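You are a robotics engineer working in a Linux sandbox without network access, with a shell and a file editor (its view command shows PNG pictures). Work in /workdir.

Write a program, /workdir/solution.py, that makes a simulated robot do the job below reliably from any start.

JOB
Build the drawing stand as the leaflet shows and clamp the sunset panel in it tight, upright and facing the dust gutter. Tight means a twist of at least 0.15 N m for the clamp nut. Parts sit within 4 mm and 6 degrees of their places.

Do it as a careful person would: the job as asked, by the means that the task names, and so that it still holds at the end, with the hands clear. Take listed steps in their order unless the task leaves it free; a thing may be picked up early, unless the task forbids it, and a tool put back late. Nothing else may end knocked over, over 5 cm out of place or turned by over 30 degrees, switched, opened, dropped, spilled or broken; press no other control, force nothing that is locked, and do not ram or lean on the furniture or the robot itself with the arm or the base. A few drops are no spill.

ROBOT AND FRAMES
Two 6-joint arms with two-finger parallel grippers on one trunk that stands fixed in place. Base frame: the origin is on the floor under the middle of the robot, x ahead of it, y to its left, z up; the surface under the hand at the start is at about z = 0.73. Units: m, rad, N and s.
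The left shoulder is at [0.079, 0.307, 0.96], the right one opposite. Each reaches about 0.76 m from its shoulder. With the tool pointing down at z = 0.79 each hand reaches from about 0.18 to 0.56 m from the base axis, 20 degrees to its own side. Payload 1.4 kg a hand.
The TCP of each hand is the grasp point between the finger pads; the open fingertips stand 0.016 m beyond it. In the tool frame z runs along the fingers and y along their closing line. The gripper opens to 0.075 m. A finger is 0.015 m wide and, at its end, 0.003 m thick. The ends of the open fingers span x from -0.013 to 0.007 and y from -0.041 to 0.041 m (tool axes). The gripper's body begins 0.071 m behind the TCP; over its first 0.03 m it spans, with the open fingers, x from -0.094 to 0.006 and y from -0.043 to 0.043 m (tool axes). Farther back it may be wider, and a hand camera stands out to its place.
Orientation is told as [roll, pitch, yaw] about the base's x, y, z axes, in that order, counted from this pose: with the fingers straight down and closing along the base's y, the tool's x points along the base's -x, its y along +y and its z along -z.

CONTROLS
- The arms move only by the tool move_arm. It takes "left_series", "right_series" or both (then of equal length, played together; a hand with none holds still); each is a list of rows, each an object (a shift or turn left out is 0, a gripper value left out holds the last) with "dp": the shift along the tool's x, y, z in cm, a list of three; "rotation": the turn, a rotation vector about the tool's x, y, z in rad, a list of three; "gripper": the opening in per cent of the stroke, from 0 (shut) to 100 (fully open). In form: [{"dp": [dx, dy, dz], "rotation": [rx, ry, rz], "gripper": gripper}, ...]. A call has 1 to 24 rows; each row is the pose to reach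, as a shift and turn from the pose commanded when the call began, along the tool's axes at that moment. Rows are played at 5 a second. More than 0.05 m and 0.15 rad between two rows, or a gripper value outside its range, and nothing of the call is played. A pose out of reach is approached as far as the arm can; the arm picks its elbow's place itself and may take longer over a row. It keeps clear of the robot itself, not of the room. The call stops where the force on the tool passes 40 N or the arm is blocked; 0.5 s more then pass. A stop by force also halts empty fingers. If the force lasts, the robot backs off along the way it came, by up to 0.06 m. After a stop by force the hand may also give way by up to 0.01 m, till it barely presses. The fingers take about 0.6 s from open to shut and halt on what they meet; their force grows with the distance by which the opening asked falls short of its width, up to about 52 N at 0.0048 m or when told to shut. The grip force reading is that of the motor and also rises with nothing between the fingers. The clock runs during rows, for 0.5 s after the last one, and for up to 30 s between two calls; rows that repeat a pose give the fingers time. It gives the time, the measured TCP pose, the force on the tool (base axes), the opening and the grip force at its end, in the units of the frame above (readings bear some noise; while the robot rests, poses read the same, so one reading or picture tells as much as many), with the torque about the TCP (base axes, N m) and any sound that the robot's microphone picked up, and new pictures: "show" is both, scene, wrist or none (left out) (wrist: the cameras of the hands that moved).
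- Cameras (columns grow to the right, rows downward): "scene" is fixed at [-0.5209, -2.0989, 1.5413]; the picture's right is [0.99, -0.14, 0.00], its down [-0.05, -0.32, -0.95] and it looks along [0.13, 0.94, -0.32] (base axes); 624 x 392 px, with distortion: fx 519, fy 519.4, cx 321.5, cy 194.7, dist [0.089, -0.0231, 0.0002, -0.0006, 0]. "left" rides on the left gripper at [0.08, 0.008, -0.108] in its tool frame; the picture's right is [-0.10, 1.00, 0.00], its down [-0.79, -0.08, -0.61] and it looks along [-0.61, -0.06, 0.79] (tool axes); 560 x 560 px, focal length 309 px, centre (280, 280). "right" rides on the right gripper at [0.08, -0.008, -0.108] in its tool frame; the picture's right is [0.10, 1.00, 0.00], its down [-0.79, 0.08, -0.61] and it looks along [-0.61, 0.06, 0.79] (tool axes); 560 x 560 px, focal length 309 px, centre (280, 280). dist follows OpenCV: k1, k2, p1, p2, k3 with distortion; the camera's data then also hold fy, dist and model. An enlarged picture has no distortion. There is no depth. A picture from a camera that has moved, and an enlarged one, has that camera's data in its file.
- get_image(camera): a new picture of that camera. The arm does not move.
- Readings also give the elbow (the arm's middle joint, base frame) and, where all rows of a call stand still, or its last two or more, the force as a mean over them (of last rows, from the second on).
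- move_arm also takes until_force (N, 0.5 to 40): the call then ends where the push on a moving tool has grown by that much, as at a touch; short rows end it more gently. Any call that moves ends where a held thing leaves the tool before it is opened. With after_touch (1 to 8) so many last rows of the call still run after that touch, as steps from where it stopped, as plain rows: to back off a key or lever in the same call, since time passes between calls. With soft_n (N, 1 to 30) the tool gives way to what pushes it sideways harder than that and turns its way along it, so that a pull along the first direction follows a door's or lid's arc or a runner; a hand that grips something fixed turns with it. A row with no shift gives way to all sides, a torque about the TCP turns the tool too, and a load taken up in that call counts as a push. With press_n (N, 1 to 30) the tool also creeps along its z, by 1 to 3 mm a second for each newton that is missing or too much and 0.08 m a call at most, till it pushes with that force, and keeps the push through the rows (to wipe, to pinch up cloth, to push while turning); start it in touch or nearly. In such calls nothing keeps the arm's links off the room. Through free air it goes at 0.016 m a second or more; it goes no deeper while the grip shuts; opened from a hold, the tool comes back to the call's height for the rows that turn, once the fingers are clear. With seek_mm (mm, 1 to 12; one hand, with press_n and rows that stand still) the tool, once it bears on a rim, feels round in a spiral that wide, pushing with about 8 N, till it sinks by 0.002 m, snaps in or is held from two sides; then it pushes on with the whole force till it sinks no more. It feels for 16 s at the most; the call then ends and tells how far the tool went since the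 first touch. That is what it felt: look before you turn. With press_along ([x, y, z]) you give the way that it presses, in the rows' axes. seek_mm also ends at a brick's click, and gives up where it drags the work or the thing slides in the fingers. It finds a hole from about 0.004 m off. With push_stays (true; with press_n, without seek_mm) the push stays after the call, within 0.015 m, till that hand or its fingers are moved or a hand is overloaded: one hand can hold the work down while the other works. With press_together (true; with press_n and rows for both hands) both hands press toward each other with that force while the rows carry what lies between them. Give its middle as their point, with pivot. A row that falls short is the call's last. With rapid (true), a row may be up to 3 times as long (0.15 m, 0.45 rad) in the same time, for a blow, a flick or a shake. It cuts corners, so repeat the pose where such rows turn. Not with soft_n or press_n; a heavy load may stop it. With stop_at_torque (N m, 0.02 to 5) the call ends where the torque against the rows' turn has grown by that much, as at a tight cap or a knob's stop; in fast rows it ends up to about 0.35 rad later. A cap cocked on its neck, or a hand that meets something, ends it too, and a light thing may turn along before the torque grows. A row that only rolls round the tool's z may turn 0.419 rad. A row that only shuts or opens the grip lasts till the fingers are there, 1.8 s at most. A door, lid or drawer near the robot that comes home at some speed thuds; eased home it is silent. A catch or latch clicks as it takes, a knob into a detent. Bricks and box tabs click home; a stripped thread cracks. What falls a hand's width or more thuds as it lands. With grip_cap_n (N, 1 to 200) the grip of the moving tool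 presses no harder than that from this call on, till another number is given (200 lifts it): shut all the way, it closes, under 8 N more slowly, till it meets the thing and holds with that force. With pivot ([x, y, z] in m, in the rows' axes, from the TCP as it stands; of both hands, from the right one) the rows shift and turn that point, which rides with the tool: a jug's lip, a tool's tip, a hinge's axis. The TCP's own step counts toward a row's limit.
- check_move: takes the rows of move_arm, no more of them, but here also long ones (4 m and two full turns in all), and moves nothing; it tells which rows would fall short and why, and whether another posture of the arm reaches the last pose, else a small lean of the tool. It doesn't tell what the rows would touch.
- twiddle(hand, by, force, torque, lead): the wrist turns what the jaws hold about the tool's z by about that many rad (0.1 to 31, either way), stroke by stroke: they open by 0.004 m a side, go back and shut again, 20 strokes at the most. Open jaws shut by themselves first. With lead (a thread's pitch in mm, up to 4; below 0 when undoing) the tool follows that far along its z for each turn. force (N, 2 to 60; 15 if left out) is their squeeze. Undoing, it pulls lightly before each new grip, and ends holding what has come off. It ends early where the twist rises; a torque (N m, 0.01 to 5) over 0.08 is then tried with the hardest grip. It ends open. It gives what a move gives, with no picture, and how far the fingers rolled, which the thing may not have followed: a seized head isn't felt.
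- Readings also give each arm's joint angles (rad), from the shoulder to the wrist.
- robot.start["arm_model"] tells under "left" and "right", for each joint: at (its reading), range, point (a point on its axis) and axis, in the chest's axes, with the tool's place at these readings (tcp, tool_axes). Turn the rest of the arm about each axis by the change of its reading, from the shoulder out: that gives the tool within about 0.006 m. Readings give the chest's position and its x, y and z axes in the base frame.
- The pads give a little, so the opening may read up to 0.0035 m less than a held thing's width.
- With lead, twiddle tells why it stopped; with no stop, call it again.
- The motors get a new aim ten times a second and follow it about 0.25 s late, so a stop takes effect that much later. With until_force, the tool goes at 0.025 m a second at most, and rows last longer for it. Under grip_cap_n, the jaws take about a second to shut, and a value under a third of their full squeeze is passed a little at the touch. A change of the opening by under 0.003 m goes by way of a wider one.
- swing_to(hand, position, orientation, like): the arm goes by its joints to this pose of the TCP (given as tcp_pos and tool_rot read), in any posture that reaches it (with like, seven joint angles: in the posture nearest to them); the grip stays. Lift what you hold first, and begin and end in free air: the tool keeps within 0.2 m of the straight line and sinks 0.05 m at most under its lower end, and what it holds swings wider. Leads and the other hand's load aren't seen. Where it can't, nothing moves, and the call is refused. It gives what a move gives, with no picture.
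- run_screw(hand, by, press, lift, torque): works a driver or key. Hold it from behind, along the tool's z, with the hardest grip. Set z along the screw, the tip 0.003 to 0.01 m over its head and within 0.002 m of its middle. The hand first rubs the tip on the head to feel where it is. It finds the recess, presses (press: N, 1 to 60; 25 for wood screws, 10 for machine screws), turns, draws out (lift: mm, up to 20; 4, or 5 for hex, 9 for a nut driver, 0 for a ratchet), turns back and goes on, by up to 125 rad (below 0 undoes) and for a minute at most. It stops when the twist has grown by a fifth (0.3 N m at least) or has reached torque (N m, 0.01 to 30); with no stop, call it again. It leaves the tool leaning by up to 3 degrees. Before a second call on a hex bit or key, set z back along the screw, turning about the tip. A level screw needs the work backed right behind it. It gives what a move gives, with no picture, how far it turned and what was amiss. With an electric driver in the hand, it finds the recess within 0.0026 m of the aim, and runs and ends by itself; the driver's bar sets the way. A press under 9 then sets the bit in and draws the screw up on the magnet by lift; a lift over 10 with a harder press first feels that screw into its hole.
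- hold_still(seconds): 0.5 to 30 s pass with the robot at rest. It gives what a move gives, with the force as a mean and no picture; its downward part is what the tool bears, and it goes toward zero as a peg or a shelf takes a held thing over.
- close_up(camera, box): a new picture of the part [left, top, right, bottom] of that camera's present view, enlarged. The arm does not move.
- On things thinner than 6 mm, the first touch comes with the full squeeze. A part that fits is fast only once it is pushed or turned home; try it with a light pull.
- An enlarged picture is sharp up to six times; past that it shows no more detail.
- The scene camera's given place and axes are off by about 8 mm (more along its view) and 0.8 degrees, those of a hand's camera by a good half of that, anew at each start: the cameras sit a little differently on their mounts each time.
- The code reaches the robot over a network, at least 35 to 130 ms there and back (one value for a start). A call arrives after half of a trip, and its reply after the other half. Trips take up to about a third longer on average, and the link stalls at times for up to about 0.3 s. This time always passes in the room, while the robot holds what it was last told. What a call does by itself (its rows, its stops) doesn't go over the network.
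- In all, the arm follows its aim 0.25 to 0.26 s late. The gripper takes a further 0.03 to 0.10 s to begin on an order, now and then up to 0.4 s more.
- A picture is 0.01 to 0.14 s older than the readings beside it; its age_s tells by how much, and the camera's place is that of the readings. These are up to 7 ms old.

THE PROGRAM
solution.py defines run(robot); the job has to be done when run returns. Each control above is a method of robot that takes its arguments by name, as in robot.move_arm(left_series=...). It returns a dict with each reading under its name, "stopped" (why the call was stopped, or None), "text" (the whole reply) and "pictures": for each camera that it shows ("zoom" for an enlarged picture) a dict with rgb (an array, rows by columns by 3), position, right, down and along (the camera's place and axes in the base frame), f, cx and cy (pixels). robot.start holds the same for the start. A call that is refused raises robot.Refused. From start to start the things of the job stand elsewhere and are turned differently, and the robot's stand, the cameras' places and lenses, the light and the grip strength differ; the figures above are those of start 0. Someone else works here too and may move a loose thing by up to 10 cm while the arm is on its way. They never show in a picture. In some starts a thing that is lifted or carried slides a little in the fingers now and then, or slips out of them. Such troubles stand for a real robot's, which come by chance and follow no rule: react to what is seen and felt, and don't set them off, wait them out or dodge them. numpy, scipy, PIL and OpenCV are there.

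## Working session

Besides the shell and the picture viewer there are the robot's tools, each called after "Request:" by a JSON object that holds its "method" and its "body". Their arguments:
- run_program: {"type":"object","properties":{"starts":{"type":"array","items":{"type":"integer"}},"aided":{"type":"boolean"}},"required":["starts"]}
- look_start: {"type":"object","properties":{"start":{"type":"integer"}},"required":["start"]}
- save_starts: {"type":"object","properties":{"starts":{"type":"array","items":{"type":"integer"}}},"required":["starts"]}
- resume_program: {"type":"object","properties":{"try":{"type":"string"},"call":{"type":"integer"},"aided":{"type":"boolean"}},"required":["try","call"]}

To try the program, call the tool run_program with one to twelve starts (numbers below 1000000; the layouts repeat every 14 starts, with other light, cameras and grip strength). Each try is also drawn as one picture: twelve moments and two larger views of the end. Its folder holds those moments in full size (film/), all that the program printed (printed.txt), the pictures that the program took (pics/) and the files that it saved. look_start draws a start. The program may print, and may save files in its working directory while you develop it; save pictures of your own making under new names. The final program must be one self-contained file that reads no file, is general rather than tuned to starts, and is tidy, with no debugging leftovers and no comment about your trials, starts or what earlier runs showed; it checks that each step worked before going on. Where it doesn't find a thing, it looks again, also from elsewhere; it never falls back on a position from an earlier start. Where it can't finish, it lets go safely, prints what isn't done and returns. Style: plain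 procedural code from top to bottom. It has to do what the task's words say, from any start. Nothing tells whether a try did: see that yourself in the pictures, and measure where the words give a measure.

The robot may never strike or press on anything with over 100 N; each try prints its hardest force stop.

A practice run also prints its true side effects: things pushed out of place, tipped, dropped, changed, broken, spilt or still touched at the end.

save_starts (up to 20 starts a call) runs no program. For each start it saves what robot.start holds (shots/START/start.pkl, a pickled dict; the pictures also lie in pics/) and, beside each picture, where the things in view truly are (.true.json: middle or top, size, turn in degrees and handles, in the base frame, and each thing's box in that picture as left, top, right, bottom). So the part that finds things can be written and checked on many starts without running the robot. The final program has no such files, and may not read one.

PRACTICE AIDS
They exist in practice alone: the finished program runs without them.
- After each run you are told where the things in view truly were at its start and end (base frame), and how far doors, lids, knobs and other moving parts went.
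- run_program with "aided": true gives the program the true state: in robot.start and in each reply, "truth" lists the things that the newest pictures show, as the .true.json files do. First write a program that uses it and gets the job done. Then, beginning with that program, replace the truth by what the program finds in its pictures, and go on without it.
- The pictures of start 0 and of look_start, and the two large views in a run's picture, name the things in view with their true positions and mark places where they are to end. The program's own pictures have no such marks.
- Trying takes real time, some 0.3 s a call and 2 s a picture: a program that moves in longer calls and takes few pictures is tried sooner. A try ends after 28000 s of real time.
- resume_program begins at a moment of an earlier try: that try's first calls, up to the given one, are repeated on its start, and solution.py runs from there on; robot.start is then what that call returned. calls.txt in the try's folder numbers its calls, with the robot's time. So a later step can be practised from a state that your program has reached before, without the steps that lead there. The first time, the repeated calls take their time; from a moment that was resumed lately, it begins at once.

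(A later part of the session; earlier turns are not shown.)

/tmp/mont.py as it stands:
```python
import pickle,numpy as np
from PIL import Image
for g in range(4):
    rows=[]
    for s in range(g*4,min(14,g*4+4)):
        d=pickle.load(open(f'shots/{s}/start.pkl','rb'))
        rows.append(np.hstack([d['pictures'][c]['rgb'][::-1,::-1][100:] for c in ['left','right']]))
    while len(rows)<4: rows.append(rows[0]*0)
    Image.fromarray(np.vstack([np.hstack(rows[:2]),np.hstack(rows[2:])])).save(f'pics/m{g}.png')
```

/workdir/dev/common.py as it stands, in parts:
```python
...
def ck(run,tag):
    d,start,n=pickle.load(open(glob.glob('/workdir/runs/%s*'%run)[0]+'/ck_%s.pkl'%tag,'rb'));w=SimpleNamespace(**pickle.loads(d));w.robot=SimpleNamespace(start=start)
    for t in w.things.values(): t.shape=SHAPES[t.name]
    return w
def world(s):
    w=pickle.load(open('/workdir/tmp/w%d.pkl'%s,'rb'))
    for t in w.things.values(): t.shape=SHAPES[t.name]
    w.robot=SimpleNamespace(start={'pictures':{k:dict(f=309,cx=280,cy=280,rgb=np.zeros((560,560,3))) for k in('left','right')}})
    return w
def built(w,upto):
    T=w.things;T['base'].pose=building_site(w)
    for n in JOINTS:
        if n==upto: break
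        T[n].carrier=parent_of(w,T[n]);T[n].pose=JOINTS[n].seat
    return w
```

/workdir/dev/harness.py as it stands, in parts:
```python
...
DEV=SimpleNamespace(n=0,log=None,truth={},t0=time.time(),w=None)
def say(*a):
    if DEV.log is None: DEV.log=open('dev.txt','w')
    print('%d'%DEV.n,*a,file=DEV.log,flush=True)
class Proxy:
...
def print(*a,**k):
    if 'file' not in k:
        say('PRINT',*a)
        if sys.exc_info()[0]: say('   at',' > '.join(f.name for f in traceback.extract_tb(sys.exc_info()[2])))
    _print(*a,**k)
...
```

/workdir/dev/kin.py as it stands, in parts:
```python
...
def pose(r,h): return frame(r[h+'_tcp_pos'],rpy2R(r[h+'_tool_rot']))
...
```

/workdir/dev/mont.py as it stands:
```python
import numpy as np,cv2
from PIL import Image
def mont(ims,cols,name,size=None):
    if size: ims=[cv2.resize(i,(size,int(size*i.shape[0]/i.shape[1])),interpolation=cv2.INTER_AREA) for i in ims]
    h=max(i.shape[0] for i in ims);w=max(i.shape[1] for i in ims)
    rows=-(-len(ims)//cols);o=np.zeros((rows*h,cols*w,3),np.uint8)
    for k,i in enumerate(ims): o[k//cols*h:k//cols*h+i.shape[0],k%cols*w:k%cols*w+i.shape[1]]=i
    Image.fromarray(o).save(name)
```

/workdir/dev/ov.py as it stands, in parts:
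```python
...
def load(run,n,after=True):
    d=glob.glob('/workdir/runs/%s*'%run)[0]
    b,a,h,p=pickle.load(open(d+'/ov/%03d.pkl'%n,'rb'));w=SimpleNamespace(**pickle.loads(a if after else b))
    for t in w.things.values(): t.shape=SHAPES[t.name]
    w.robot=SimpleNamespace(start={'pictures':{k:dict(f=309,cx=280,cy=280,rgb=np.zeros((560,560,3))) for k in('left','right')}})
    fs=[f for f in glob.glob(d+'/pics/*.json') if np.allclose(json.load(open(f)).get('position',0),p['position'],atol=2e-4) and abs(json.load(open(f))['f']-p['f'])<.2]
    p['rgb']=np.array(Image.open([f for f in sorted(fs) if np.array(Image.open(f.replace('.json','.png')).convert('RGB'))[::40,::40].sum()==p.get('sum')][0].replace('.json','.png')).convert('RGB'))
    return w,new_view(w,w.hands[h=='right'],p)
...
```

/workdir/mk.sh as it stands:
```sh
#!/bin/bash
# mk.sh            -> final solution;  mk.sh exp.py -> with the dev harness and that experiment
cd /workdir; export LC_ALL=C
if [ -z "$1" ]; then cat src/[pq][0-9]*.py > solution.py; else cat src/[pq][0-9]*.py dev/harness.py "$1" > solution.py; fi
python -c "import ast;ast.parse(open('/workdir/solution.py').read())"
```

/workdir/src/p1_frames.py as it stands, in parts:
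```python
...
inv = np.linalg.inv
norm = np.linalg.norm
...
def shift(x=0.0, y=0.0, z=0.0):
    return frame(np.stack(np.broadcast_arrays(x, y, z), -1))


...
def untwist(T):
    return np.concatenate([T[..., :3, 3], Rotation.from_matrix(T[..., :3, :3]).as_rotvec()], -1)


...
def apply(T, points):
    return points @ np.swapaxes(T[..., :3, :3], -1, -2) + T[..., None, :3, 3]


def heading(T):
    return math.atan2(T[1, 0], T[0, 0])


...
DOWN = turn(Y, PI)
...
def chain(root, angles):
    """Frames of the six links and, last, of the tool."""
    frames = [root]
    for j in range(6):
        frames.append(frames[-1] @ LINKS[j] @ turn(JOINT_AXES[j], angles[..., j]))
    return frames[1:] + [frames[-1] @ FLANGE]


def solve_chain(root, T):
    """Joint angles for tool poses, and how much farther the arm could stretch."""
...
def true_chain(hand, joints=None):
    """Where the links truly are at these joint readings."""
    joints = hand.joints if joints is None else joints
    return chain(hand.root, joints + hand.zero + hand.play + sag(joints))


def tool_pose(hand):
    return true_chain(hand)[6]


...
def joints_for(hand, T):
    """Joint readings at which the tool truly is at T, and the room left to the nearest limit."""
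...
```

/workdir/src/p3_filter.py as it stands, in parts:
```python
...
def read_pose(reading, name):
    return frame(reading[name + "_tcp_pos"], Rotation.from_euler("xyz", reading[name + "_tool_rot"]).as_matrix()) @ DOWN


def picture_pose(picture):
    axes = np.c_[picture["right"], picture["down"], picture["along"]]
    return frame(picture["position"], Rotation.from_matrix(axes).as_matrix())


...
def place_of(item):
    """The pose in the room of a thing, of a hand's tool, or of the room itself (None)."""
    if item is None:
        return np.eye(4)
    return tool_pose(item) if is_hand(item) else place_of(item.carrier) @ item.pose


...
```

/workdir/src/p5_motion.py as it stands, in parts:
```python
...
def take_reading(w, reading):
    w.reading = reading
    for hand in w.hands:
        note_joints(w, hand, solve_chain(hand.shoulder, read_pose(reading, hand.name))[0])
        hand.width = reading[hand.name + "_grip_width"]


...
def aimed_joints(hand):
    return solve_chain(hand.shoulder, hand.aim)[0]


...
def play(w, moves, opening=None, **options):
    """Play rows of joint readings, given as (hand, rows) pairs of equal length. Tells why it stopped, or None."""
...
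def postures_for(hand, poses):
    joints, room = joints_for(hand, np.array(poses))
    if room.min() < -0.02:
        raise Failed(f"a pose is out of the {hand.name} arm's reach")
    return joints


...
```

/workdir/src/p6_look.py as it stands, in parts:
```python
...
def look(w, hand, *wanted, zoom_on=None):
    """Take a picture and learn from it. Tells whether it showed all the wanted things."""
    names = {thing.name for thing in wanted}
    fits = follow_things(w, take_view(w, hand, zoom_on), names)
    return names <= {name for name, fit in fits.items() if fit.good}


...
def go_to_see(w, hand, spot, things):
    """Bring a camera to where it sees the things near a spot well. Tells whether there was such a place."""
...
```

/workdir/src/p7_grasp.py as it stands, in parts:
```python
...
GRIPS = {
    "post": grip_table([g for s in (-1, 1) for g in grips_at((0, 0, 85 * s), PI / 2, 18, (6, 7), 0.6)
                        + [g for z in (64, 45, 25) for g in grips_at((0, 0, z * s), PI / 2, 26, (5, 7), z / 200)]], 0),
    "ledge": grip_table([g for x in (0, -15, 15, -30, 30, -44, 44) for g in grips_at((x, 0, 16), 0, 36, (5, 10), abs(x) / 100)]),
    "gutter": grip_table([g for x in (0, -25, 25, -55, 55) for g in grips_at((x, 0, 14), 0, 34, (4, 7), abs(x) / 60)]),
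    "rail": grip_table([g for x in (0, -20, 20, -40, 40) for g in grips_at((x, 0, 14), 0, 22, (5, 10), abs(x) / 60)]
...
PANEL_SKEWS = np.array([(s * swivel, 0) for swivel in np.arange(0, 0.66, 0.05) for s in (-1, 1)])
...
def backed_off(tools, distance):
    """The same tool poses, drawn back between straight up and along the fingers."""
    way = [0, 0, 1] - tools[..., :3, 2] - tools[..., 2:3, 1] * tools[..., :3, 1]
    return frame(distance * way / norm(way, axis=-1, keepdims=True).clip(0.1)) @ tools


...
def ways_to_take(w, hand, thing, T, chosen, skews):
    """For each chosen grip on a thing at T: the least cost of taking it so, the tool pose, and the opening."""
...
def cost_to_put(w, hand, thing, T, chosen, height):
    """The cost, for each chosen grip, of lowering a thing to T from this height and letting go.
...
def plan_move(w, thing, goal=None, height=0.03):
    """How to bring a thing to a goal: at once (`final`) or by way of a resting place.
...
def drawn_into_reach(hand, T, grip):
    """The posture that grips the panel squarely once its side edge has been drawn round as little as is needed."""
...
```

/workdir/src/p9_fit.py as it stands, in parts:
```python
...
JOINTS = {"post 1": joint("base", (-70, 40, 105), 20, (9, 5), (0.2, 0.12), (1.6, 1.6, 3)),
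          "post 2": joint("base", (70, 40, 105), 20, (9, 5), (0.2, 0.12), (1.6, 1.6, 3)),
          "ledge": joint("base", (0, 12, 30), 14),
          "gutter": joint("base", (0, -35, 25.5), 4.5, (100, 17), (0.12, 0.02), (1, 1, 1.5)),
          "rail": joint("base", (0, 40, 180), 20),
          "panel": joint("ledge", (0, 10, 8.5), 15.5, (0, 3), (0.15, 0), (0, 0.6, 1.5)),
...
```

```bash
cd /workdir/dev && cat > t_panel.py <<'EOF'
from common import *
def show(w,tag):
    p=w.things['panel'];T=place_of(p);fit=JOINTS['panel'];goal=place_of(w.things['ledge'])@fit.seat
    print(tag,'panel',T[:2,3]*1e3,'%.0f'%np.degrees(heading(T)),'base',w.things['base'].pose[:2,3]*1e3,end=' ')
    for h in w.hands:
        ways=ways_to_take(w,h,p,T,slice(None),PANEL_SKEWS);c=cost_to_put(w,h,p,goal,slice(None),.033)
        print(h.name[0],np.isfinite(ways.costs).sum(),np.isfinite(c).sum(),np.isfinite(c+ways.costs).sum(),end=' ')
    try: m=plan_move(w,p,goal,fit.entry+.018)
    except Failed as e: print(e);return
    g=GRIPS['panel'].tools[m.grip]
    print(m.hand.name,'cost %.1f'%m.cost,'skew %.2f'%norm(untwist(inv(T@g)@m.tool)[3:]),untwist(g@DOWN)[[0,2,4]])
    q=drawn_into_reach(m.hand,T,g);t=true_chain(m.hand,q)[6]
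    for U in(m.tool,t,backed_off(t,.05)): print('     ',joints_for(m.hand,U)[0],'%.3f'%solve_chain(m.hand.root,U)[1],end='')
    print()
if __name__=='__main__':
    show(ck('031_start16',485),16);show(ck('031_start22',438),22);show(ck('031_start17',407),17)
    for s in range(14): show(built(world(s),'panel'),s)
EOF
OMP_NUM_THREADS=1 python t_panel.py
```

```text
16 panel [ 592.63 -128.94] -90 base [301.56 -96.03] l 33 1 0 r 177 33 27 right cost 0.6 skew 0.15 [0.09 0.06 1.05]
      [-0.17  1.34 -0.74  0.92  1.02  1.53] 0.024      [-0.17  1.37 -0.78  1.06  1.02  1.4 ] 0.020      [-0.22  1.35 -0.93  1.29  1.    1.31] 0.011
22 panel [655.98 -76.83] -91 base [ 320.19 -100.  ] l 30 2 0 r 47 0 0 no hand can bring the panel from where it is to the stand
17 panel [ 649.65 -135.11] -91 base [ 322.04 -101.5 ] l 28 10 2 r 72 0 0 left cost 1.5 skew 0.25 [-0.09  0.07 -1.31]
      [-0.33  1.39 -0.89 -0.09 -0.94  0.35] 0.012      [-0.33  1.4  -0.93  0.05 -1.05  0.47] 0.010      [-0.28  1.24 -0.79  0.11 -1.1   0.53] 0.019
0 panel [ 653.6  -222.95] -90 base [ 325. -100.] l 8 9 0 r 84 46 24 right cost 2.4 skew 0.50 [0.09 0.06 0.96]
      [-0.29  1.45 -0.94  0.81  0.97  1.94] 0.009      [-0.31  1.4  -0.86  1.07  1.    1.6 ] 0.014      [-0.36  1.38 -1.    1.29  0.99  1.52] 0.007
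1 panel [ 609.02 -176.43] -90 base [ 315.71 -100.  ] l 28 9 2 r 160 45 39 left cost 1.1 skew 0.15 [-0.09  0.07 -1.31]
      [-0.4   1.39 -0.87 -0.02 -1.01  0.32] 0.012      [-0.4   1.44 -0.99  0.12 -1.09  0.41] 0.007      [-0.35  1.26 -0.81  0.17 -1.13  0.46] 0.016
2 panel [ 610.68 -136.95] -90 base [ 316.56 -100.  ] l 32 9 2 r 177 45 39 right cost 0.6 skew 0.15 [0.09 0.06 0.87]
      [-0.14  1.28 -0.75  0.95  0.84  1.57] 0.022      [-0.14  1.28 -0.76  1.02  0.84  1.47] 0.022      [-0.18  1.25 -0.87  1.22  0.84  1.41] 0.014
3 panel [ 657.22 -124.68] -91 base [ 325. -100.] l 28 9 2 r 88 46 25 right cost 1.8 skew 0.30 [0.09 0.06 1.13]
      [-0.13  1.51 -1.    0.72  1.11  2.01] 0.007      [-0.14  1.45 -0.88  0.85  1.13  1.8 ] 0.013      [-0.19  1.4  -0.97  1.08  1.14  1.69] 0.008
4 panel [ 605.79 -181.75] -88 base [ 308.24 -100.  ] l 36 7 2 r 168 44 39 left cost 0.8 skew 0.00 [-0.09  0.07 -1.31]
      [-0.42  1.37 -0.86 -0.04 -1.07  0.46] 0.014      [-0.42  1.37 -0.86 -0.04 -1.07  0.46] 0.014      [-0.37  1.21 -0.71  0.02 -1.11  0.51] 0.025
5 panel [ 606.79 -275.87] -90 base [ 315.33 -100.  ] l 20 7 2 r 283 45 35 right cost 1.9 skew 0.45 [0.09 0.06 0.96]
      [-0.42  1.33 -0.78  0.97  0.99  1.6 ] 0.019      [-0.45  1.31 -0.72  1.18  0.97  1.3 ] 0.023      [-0.49  1.28 -0.85  1.4   0.96  1.23] 0.014
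6 panel [ 572.91 -291.22] -93 base [ 288.95 -100.  ] l 26 7 2 r 255 46 40 right cost 1.2 skew 0.30 [0.09 0.06 0.87]
      [-0.45  1.28 -0.74  1.13  0.82  1.46] 0.023      [-0.46  1.3  -0.76  1.29  0.79  1.26] 0.022      [-0.5   1.29 -0.92  1.5   0.78  1.21] 0.011
7 panel [ 607.17 -176.8 ] -90 base [ 313.66 -100.  ] l 32 9 2 r 174 45 40 left cost 1.0 skew 0.15 [-0.09  0.07 -1.31]
      [-0.42  1.39 -0.89 -0.03 -0.96  0.32] 0.012      [-0.42  1.44 -1.01  0.11 -1.05  0.41] 0.006      [-0.37  1.26 -0.82  0.14 -1.09  0.46] 0.016
8 panel [667.21 -72.85] -91 base [ 325. -100.] l 28 9 2 r 52 46 1 left cost 1.4 skew 0.25 [-0.09  0.07 -1.31]
      [-0.24  1.33 -0.78 -0.08 -1.05  0.47] 0.020      [-0.23  1.47 -1.12  0.32 -1.19  0.69] 0.003      [-0.18  1.35 -1.05  0.46 -1.22  0.79] 0.005
9 panel [ 653.05 -136.56] -92 base [ 325. -100.] l 27 9 2 r 133 45 37 right cost 1.2 skew 0.30 [0.09 0.06 0.87]
      [-0.13  1.33 -0.82  0.8   0.85  1.87] 0.017      [-0.13  1.33 -0.83  0.95  0.87  1.68] 0.016      [-0.17  1.28 -0.91  1.13  0.87  1.62] 0.012
10 panel [ 656.11 -124.35] -90 base [ 325. -100.] l 28 9 2 r 48 45 0 left cost 1.5 skew 0.30 [-0.09  0.07 -1.31]
      [-0.32  1.37 -0.83 -0.15 -0.94  0.31] 0.016      [-0.31  1.45 -1.03  0.11 -1.11  0.48] 0.006      [-0.26  1.28 -0.87  0.17 -1.15  0.54] 0.014
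11 panel [ 609.28 -227.91] -90 base [ 315.4 -100. ] l 28 5 2 r 171 46 40 right cost 1.6 skew 0.40 [0.09 0.06 0.87]
      [-0.3   1.26 -0.67  0.89  0.84  1.75] 0.027      [-0.31  1.36 -0.88  1.24  0.83  1.44] 0.013      [-0.35  1.36 -1.06  1.47  0.82  1.38] 0.005
12 panel [ 654.56 -223.65] -90 base [ 325. -100.] l 13 9 1 r 121 45 31 right cost 1.9 skew 0.45 [0.09 0.07 1.13]
      [-0.3   1.41 -0.81  0.65  1.12  1.86] 0.018      [-0.32  1.44 -0.9   1.08  1.14  1.44] 0.013      [-0.37  1.47 -1.13  1.4   1.13  1.32] 0.003
13 panel [ 674.05 -140.79] -89 base [ 325. -100.] l 28 7 2 r 96 45 28 right cost 2.0 skew 0.35 [0.09 0.07 1.22]
      [-0.16  1.5  -1.01  0.61  1.17  1.99] 0.006      [-0.16  1.37 -0.73  0.68  1.2   1.77] 0.022      [-0.22  1.32 -0.83  0.95  1.21  1.63] 0.016
```

```bash
cd /workdir && python dev/ov.py 031_start16 485 490 492 2>&1 | tail -3; sed -n 494,500p runs/031_start16/calls.txt; ls runs/031_start16/film; grep "^497  mv" runs/031_start16/dev.txt
```

```text
494 937.0 s move_arm
495 938.1 s move_arm
496 939.9 s move_arm
497 942.0 s move_arm
498 947.9 s move_arm
499 950.4 s move_arm
500 950.5 s get_image
00_0s.png
01_24s.png
02_97s.png
03_127s.png
04_183s.png
05_236s.png
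06_333s.png
07_415s.png
08_572s.png
09_712s.png
10_925s.png
11_1001s.png
497  mv r24 p[ 608.3 -304.2  871.9] F[ 3.7 -2.4 -1.7] M[-0.1, -0.03, 0.0] w5.4 g56  stopped in row 4 (right hand): the force on the tool passed its limit at 40 N (the readings are from after the stop); the commanded pose is now the measured one stops so far: 1, the hardest at 40 N | stopped in row 4 (right hand): the force on the tool passed its limit at 40 N (the readings are from after the stop); the commanded pose is now the measured one
```

View /workdir/tmp/a.png

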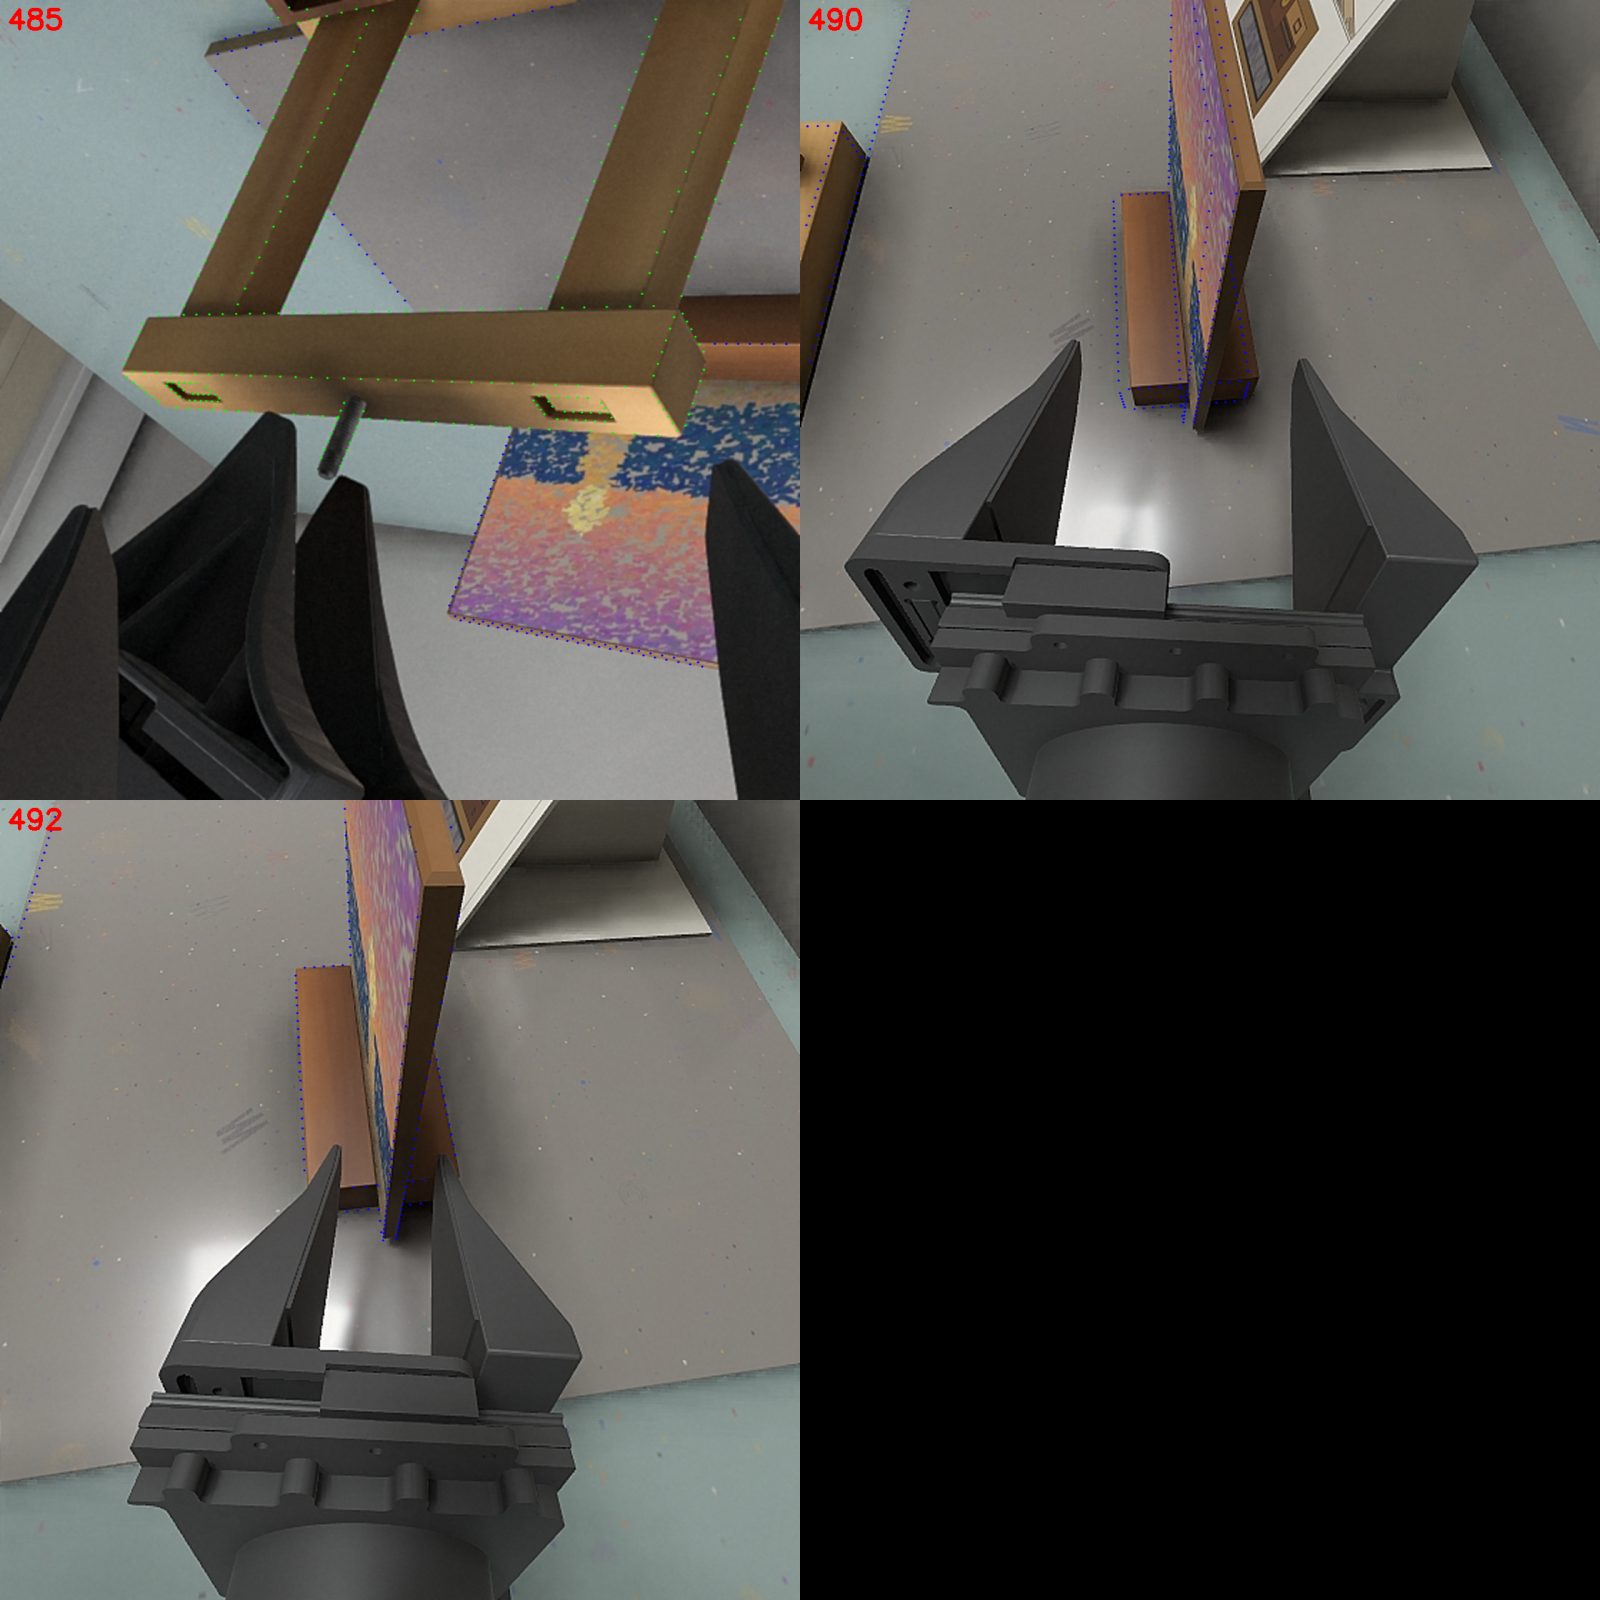

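```bash
cd /workdir && python -c "
from PIL import Image
im=Image.open('runs/031_start16/film/10_925s.png');print(im.size)
W,H=im.size
im.crop((int(W*.55),int(H*.05),W,int(H*.8))).resize((1100,1150),Image.LANCZOS).save('tmp/a.png')"
```

```text
(640, 400)
```

View /workdir/tmp/a.png

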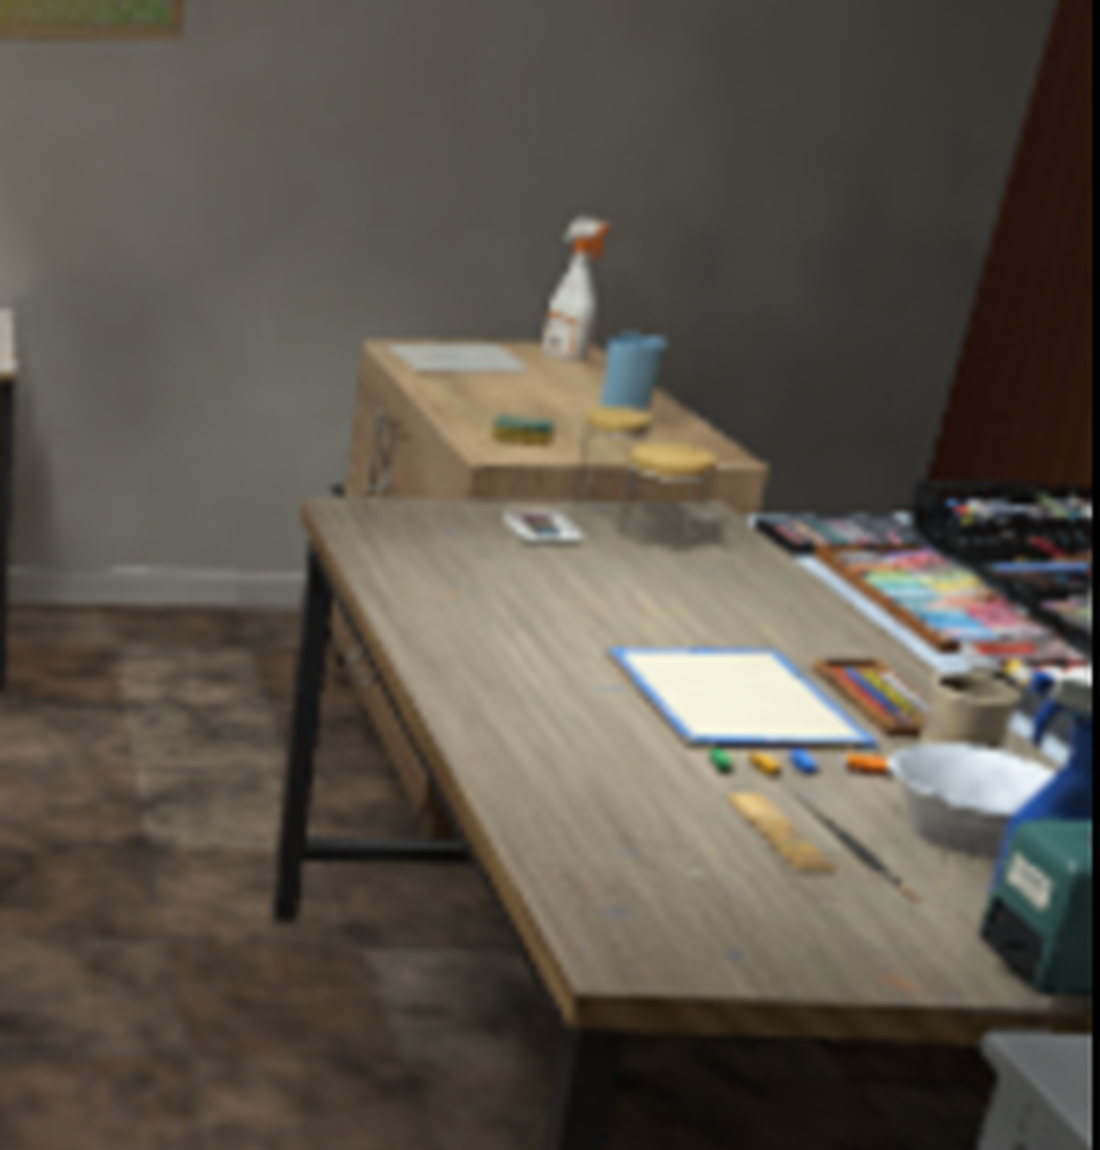

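```bash
cd /workdir && cat > dev/e3.py <<'EOF'
def from_look(robot,run,n):
    start=pickle.load(open('../%s/ck_0.pkl'%run,'rb'))[1]
    w=SimpleNamespace(**pickle.loads(pickle.load(open('../%s/ov/%03d.pkl'%(run,n),'rb'))[1]));w.robot=Proxy(robot);w.robot.start=start
    return w
def experiment(robot):
    np.set_printoptions(precision=3)
    w=from_look(robot,'031_start16',492);L,R=w.hands;p=w.things['panel']
    take_reading(w,robot.start);R.aim=read_pose(robot.start,'right');DEV.n=495
    say(robot.start['text'])
    go_to_see(w,L,tool_pose(R)[:3,3],[p,w.things['block']]);look(w,L,p);look(w,R,p)
    T=tool_pose(R)
    for d in (.01,.02,.03,.04,.05):
        play(w,[(R,[postures_for(R,backed_off(T,d))]*2)])
        say('aim',aimed_joints(R),'is',R.joints,w.reading['right_joint angles'])
    look(w,L,p);look(w,R,p)
    w.robot.get_image(camera='scene')
    s=w.robot.start['pictures']['scene'];u=apply(inv(picture_pose(s)),T[None,:3,3])[0];u=s['f']*u[:2]/u[2]+[s['cx'],s['cy']]
    w.robot.close_up(camera='scene',box=[int(u[0]-70),int(u[1]-70),int(u[0]+70),int(u[1]+30)])
EOF
./mk.sh dev/e3.py
```

```text
(no output)
```

Request:
{"method": "resume_program", "body": {"try": "031_start16", "call": 495}}

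```text
start 16: the program ran to its end; ended at 950 s after 12 calls; force stops 0; side effects: te panel is still touched; picture: runs/033_start16/film.png
truly, at the start (base frame, m): stand base middle [0.433, 0.075, 0.761], turned 81.0 degrees; stand post middle [0.419, -0.185, 0.748], turned 180.0 degrees; stand post middle [0.475, -0.185, 0.748], turned 180.0 degrees; head rail middle [0.613, -0.32, 0.761], turned -30.0 degrees; grooved ledge middle [0.604, 0.166, 0.751], turned -70.0 degrees; dust gutter middle [0.547, 0.378, 0.749], turned -25.0 degrees; sunset panel middle [0.611, -0.135, 0.829], turned -90.0 degrees; panel clamp middle [0.38, 0.277, 0.746], turned 112.0 degrees; clamp nut middle [0.339, -0.134, 0.737], turned 119.0 degrees; drawing board middle [0.634, 0.065, 0.734], turned -90.0 degrees
truly, at the end (base frame, m): stand base middle [0.317, -0.099, 0.752], turned -90.0 degrees; stand post middle [0.358, -0.169, 0.835], turned -90.0 degrees; stand post middle [0.357, -0.029, 0.835], turned -89.0 degrees; head rail middle [0.357, -0.1, 0.933], turned 90.0 degrees; grooved ledge middle [0.33, -0.098, 0.772], turned -90.0 degrees; dust gutter middle [0.282, -0.099, 0.765], turned -90.0 degrees; sunset panel middle [0.596, -0.157, 0.858], turned -95.0 degrees; panel clamp middle [0.38, 0.277, 0.746], turned 112.0 degrees; clamp nut middle [0.337, -0.274, 0.737], turned 137.0 degrees; slotted block middle [0.594, -0.135, 0.753], turned -95.0 degrees; drawing board middle [0.634, 0.065, 0.734], turned -90.0 degrees; drawing stand leaflet middle [0.768, 0.185, 0.872], turned -90.0 degrees
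```

```bash
cd /workdir; cut -c1-220 runs/033_start16/dev.txt; ls runs/033_start16/pics | tail; cat dev/mont.py
```

```text
495 time_s: 938.1
left_tcp_pos: [0.2782, 0.3801, 1.0697]
left_tool_rot: [-0.002, -0.476, 0.356]
left_force: [0.8, -0.2, 0.8]
left_mean force: [0.33, -0.21, 0.0]
left_moment: [0.01, -0.02, 0.01]
left_grip_width: 0.075
left_gripper_force: 0.0
left_joint angles: [-0.351, -0.356, 0.0, 1.777, 1.244, 1.573, 0.003]
left_elbow: [-0.008, 0.275, 1.2069]
right_tcp_pos: [0.5857, -0.2247, 0.8054]
right_tool_rot: [0.157, 1.014, -1.518]
right_force: [-4.0, -0.3, 1.3]
right_mean force: [-2.47, 0.98, 0.96]
right_moment: [-0.05, 0.01, -0.01]
right_grip_width: 0.0054
right_gripper_force: 56.0
right_joint angles: [-0.173, 1.403, 0.0, 0.71, 1.094, 0.552, 1.396]
right_elbow: [0.3359, -0.348, 1.0039]
right joints allow a turn about the tool's z of: [0.524, -0.349]
chest position: [0.0001, 0.0002, 0.9599]
chest axes: [[1.0, 0.0, 0.0], [0.0, 1.0, 0.0], [0.0, 0.0, 1.0]]
496  mv l17 p[529.3 -62.3 858.5] F[-3.   2.1 -0.6] M[0.02, 0.04, -0.02] w75.0 g0   
497 LOOK l f309 panel 77,63/10/101 !block 14,12/0/54 !board 51,36/1/41
498 LOOK r f309 panel 96,71/2/53 !block 27,28/1/70
499  mv r2 p[ 584.9 -230.2  808.9] F[ 6.  -1.9 -3. ] M[-0.06, -0.05, -0.01] w5.4 g56   
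499 aim [-0.183  1.396 -0.88   1.136  1.016  1.378] is [-0.182  1.393 -0.865  1.119  1.004  1.382] [-0.182, 1.391, 0.0, 0.71, 1.115, 0.565, 1.382]
500  mv r2 p[ 584.7 -234.9  817.3] F[-3.3  1.6 -1.9] M[-0.07, 0.03, -0.03] w5.4 g56   
500 aim [-0.193  1.392 -0.907  1.182  1.013  1.36 ] is [-0.19   1.38  -0.874  1.151  0.998  1.37 ] [-0.19, 1.381, 0.0, 0.693, 1.154, 0.574, 1.37]
501  mv r2 p[ 585.1 -240.8  826.3] F[-4.4  1.4 -0.3] M[-0.07, -0.05, -0.05] w5.4 g56   
501 aim [-0.202  1.391 -0.938  1.232  1.011  1.342] is [-0.201  1.38  -0.912  1.203  0.994  1.353] [-0.201, 1.384, 0.0, 0.651, 1.21, 0.578, 1.351]
502  mv r2 p[ 584.3 -246.   833.4] F[ 2.2 -1.6 -1.4] M[-0.05, -0.03, -0.04] w5.4 g57   
502 aim [-0.212  1.393 -0.976  1.284  1.009  1.324] is [-0.211  1.386 -0.955  1.259  0.991  1.331] [-0.211, 1.382, 0.0, 0.623, 1.253, 0.579, 1.333]
503  mv r2 p[ 590.7 -252.2  839.5] F[ 2.7  1.2 -3.3] M[-0.21, -0.31, -0.03] w5.4 g56   
503 aim [-0.221  1.399 -1.023  1.34   1.006  1.306] is [-0.22   1.379 -0.971  1.234  0.989  1.316] [-0.22, 1.382, 0.0, 0.592, 1.239, 0.583, 1.316]
504 LOOK l f309 !block 32,18/5/82 panel 59,40/9/103 board 85,81/16/40
505 LOOK r f309 !block 43,42/2/62 panel 78,50/18/69 board 60,50/6/28
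507 END real 817s
548_right.json
548_right.png
554_left.json
554_left.png
555_right.json
555_right.png
556_scene.json
556_scene.png
557_zoom.json
557_zoom.png
import numpy as np,cv2
from PIL import Image
def mont(ims,cols,name,size=None):
    if size: ims=[cv2.resize(i,(size,int(size*i.shape[0]/i.shape[1])),interpolation=cv2.INTER_AREA) for i in ims]
    h=max(i.shape[0] for i in ims);w=max(i.shape[1] for i in ims)
    rows=-(-len(ims)//cols);o=np.zeros((rows*h,cols*w,3),np.uint8)
    for k,i in enumerate(ims): o[k//cols*h:k//cols*h+i.shape[0],k%cols*w:k%cols*w+i.shape[1]]=i
    Image.fromarray(o).save(name)
```

```bash
cd /workdir/dev && python -c "
from mont import *
import glob
f=sorted(glob.glob('../runs/033_start16/pics/*.png'))[-6:];print(f)
mont([np.array(Image.open(x).convert('RGB')) for x in f if 'scene' not in x],3,'../tmp/a.png',600)"
```

```text
['../runs/033_start16/pics/547_left.png', '../runs/033_start16/pics/548_right.png', '../runs/033_start16/pics/554_left.png', '../runs/033_start16/pics/555_right.png', '../runs/033_start16/pics/556_scene.png', '../runs/033_start16/pics/557_zoom.png']
```

View /workdir/tmp/a.png

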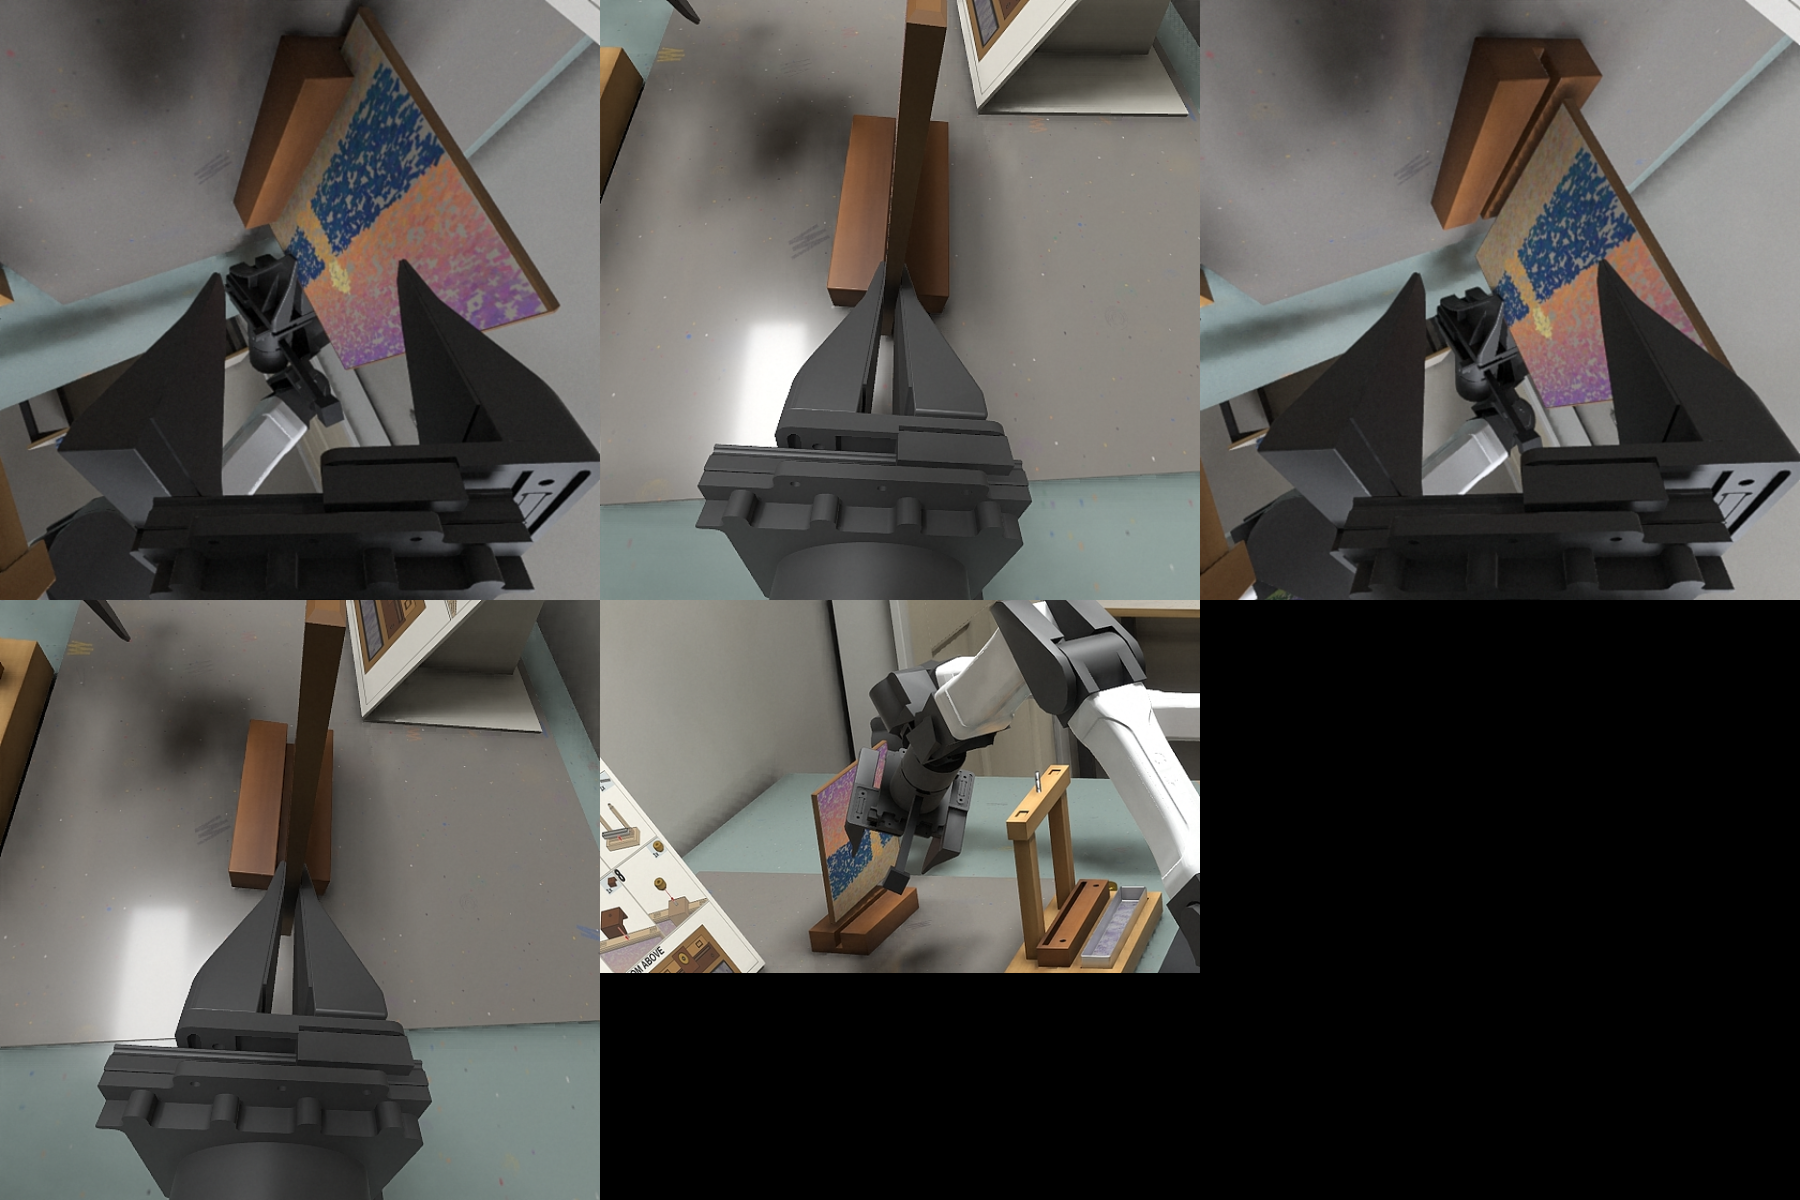

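```bash
cd /workdir/dev && python -c "
from mont import *
a=[np.array(Image.open('../runs/033_start16/pics/%d_left.png'%x).convert('RGB').crop((190,230,360,430)).resize((850,1000),Image.LANCZOS)) for x in (547,554)]
mont([(255*(x/255.)**.55).astype(np.uint8) for x in a],2,'../tmp/a.png')
from common import *
for q in ([-0.211,1.386,-0.955,1.259,0.991,1.331],[-0.221,1.399,-1.023,1.34,1.006,1.306],[-0.22,1.379,-0.971,1.234,0.989,1.316]):
    F=chain(shift(.06,-.3,.96),np.array(q));print([apply(inv(F[k])@F[6],np.array([[.087,-.008,-.119]]))[0]*1e3 for k in(2,3)],F[6][:3,3]*1e3)
import json
s=pickle.load(open(glob.glob('../shots/*/start.pkl')[0],'rb'));print(s['arm_model']['right'])
"
```

```text
[array([206.47, 108.24,  52.79]), array([ -4.95, 108.24, -38.88])] [ 584.33 -246.08  833.47]
[array([202.8 , 106.51,  55.95]), array([ -5.71, 106.51, -42.01])] [ 583.85 -250.42  846.84]
[array([205.13, 108.07,  50.53]), array([ -4.24, 108.07, -40.76])] [ 590.75 -252.34  839.5 ]
{'at': [-0.57927, 0.0754, 0.0, 1.59244, 1.468, 1.5776, -0.57386], 'range': [[-2.58309, 3.01942], [-1.53589, 2.05949], [0.0, 0.0], [0.03491, 3.05433], [-1.53589, 1.53589], [0.03491, 3.10669], [-2.05949, 2.05949]], 'point': [[0.06, -0.3, -0.0409], [0.0768, -0.3109, 0.0], [0.0768, -0.3109, 0.0], [0.0934, -0.3218, 0.2633], [0.3023, -0.4585, 0.2992], [0.3357, -0.4804, 0.2255], [0.3027, -0.4591, 0.1899]], 'axis': [[0.0, 0.0, 1.0], [0.5475, 0.8368, 0.0], [0.0, 0.0, 0.0], [0.5475, 0.8368, 0.0], [0.5475, 0.8368, 0.0], [-0.8368, 0.5474, -0.0058], [0.0011, -0.0088, -1.0]], 'slides': [False, False, False, False, False, False, False], 'tcp': [0.2588, -0.46, 0.0589], 'tool_axes': [[-1.0, 0.0055, -0.0012], [0.0055, 0.9999, -0.0088], [0.0011, -0.0088, -1.0]]}
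```

View /workdir/tmp/a.png

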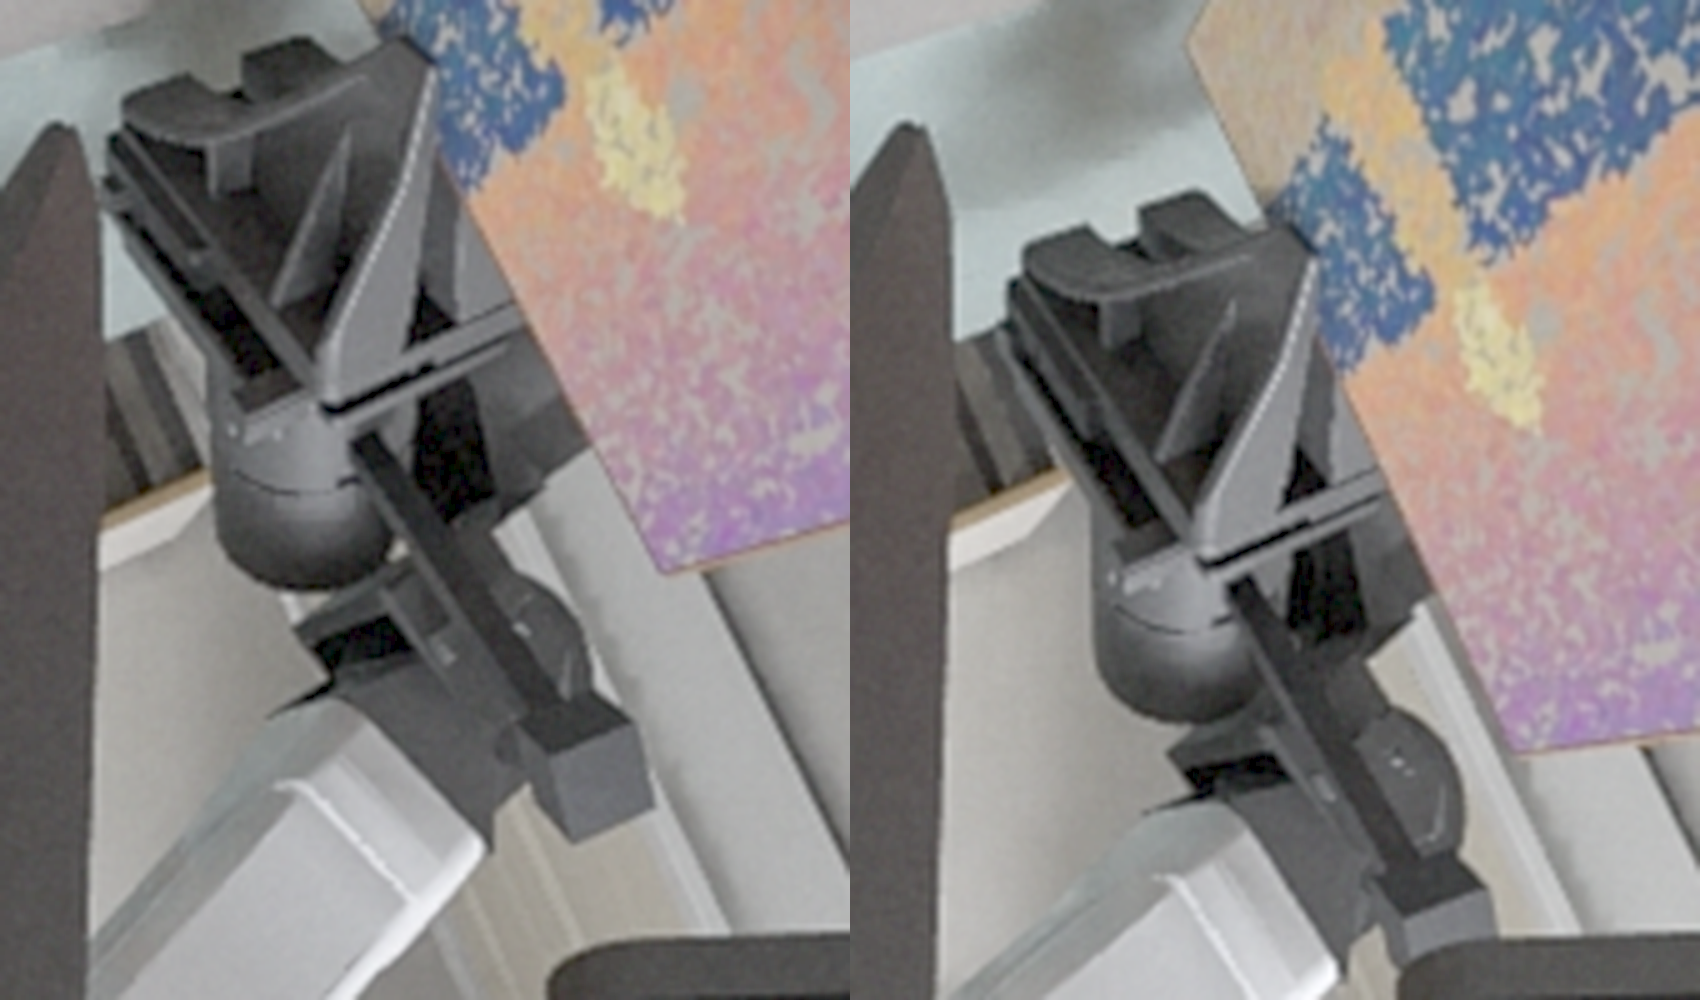

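```bash
cd /workdir/dev && python -c "
from common import *
np.set_printoptions(precision=3)
for n in (498,504,505):
    w=SimpleNamespace(**pickle.loads(pickle.load(open('../runs/033_start16/ov/%d.pkl'%n,'rb'))[0]));print(w.hands[1].joints,w.hands[1].zero)
"; grep -h "TAKE panel" -A22 ../runs/0{28,29,30}_start0/dev.txt | grep " mv" | cut -c1-120 | head -20; tail -13 ../runs/033_start16/calls.txt
```

```text
[-0.173  1.402 -0.858  1.091  1.018  1.396] [0.006 0.011 0.011 0.093 0.016 0.017]
[-0.22   1.379 -0.971  1.234  0.989  1.316] [0.006 0.011 0.011 0.093 0.016 0.017]
[-0.221  1.38  -0.973  1.235  0.986  1.315] [0.006 0.011 0.011 0.093 0.016 0.017]
495 938.1 s move_arm
496 943.1 s move_arm
497 943.2 s get_image
498 943.6 s get_image
499 945.1 s move_arm
500 946.1 s move_arm
501 947.1 s move_arm
502 948.1 s move_arm
503 949.1 s move_arm
504 949.2 s get_image
505 949.8 s get_image
506 950.3 s get_image
507 950.4 s close_up
```

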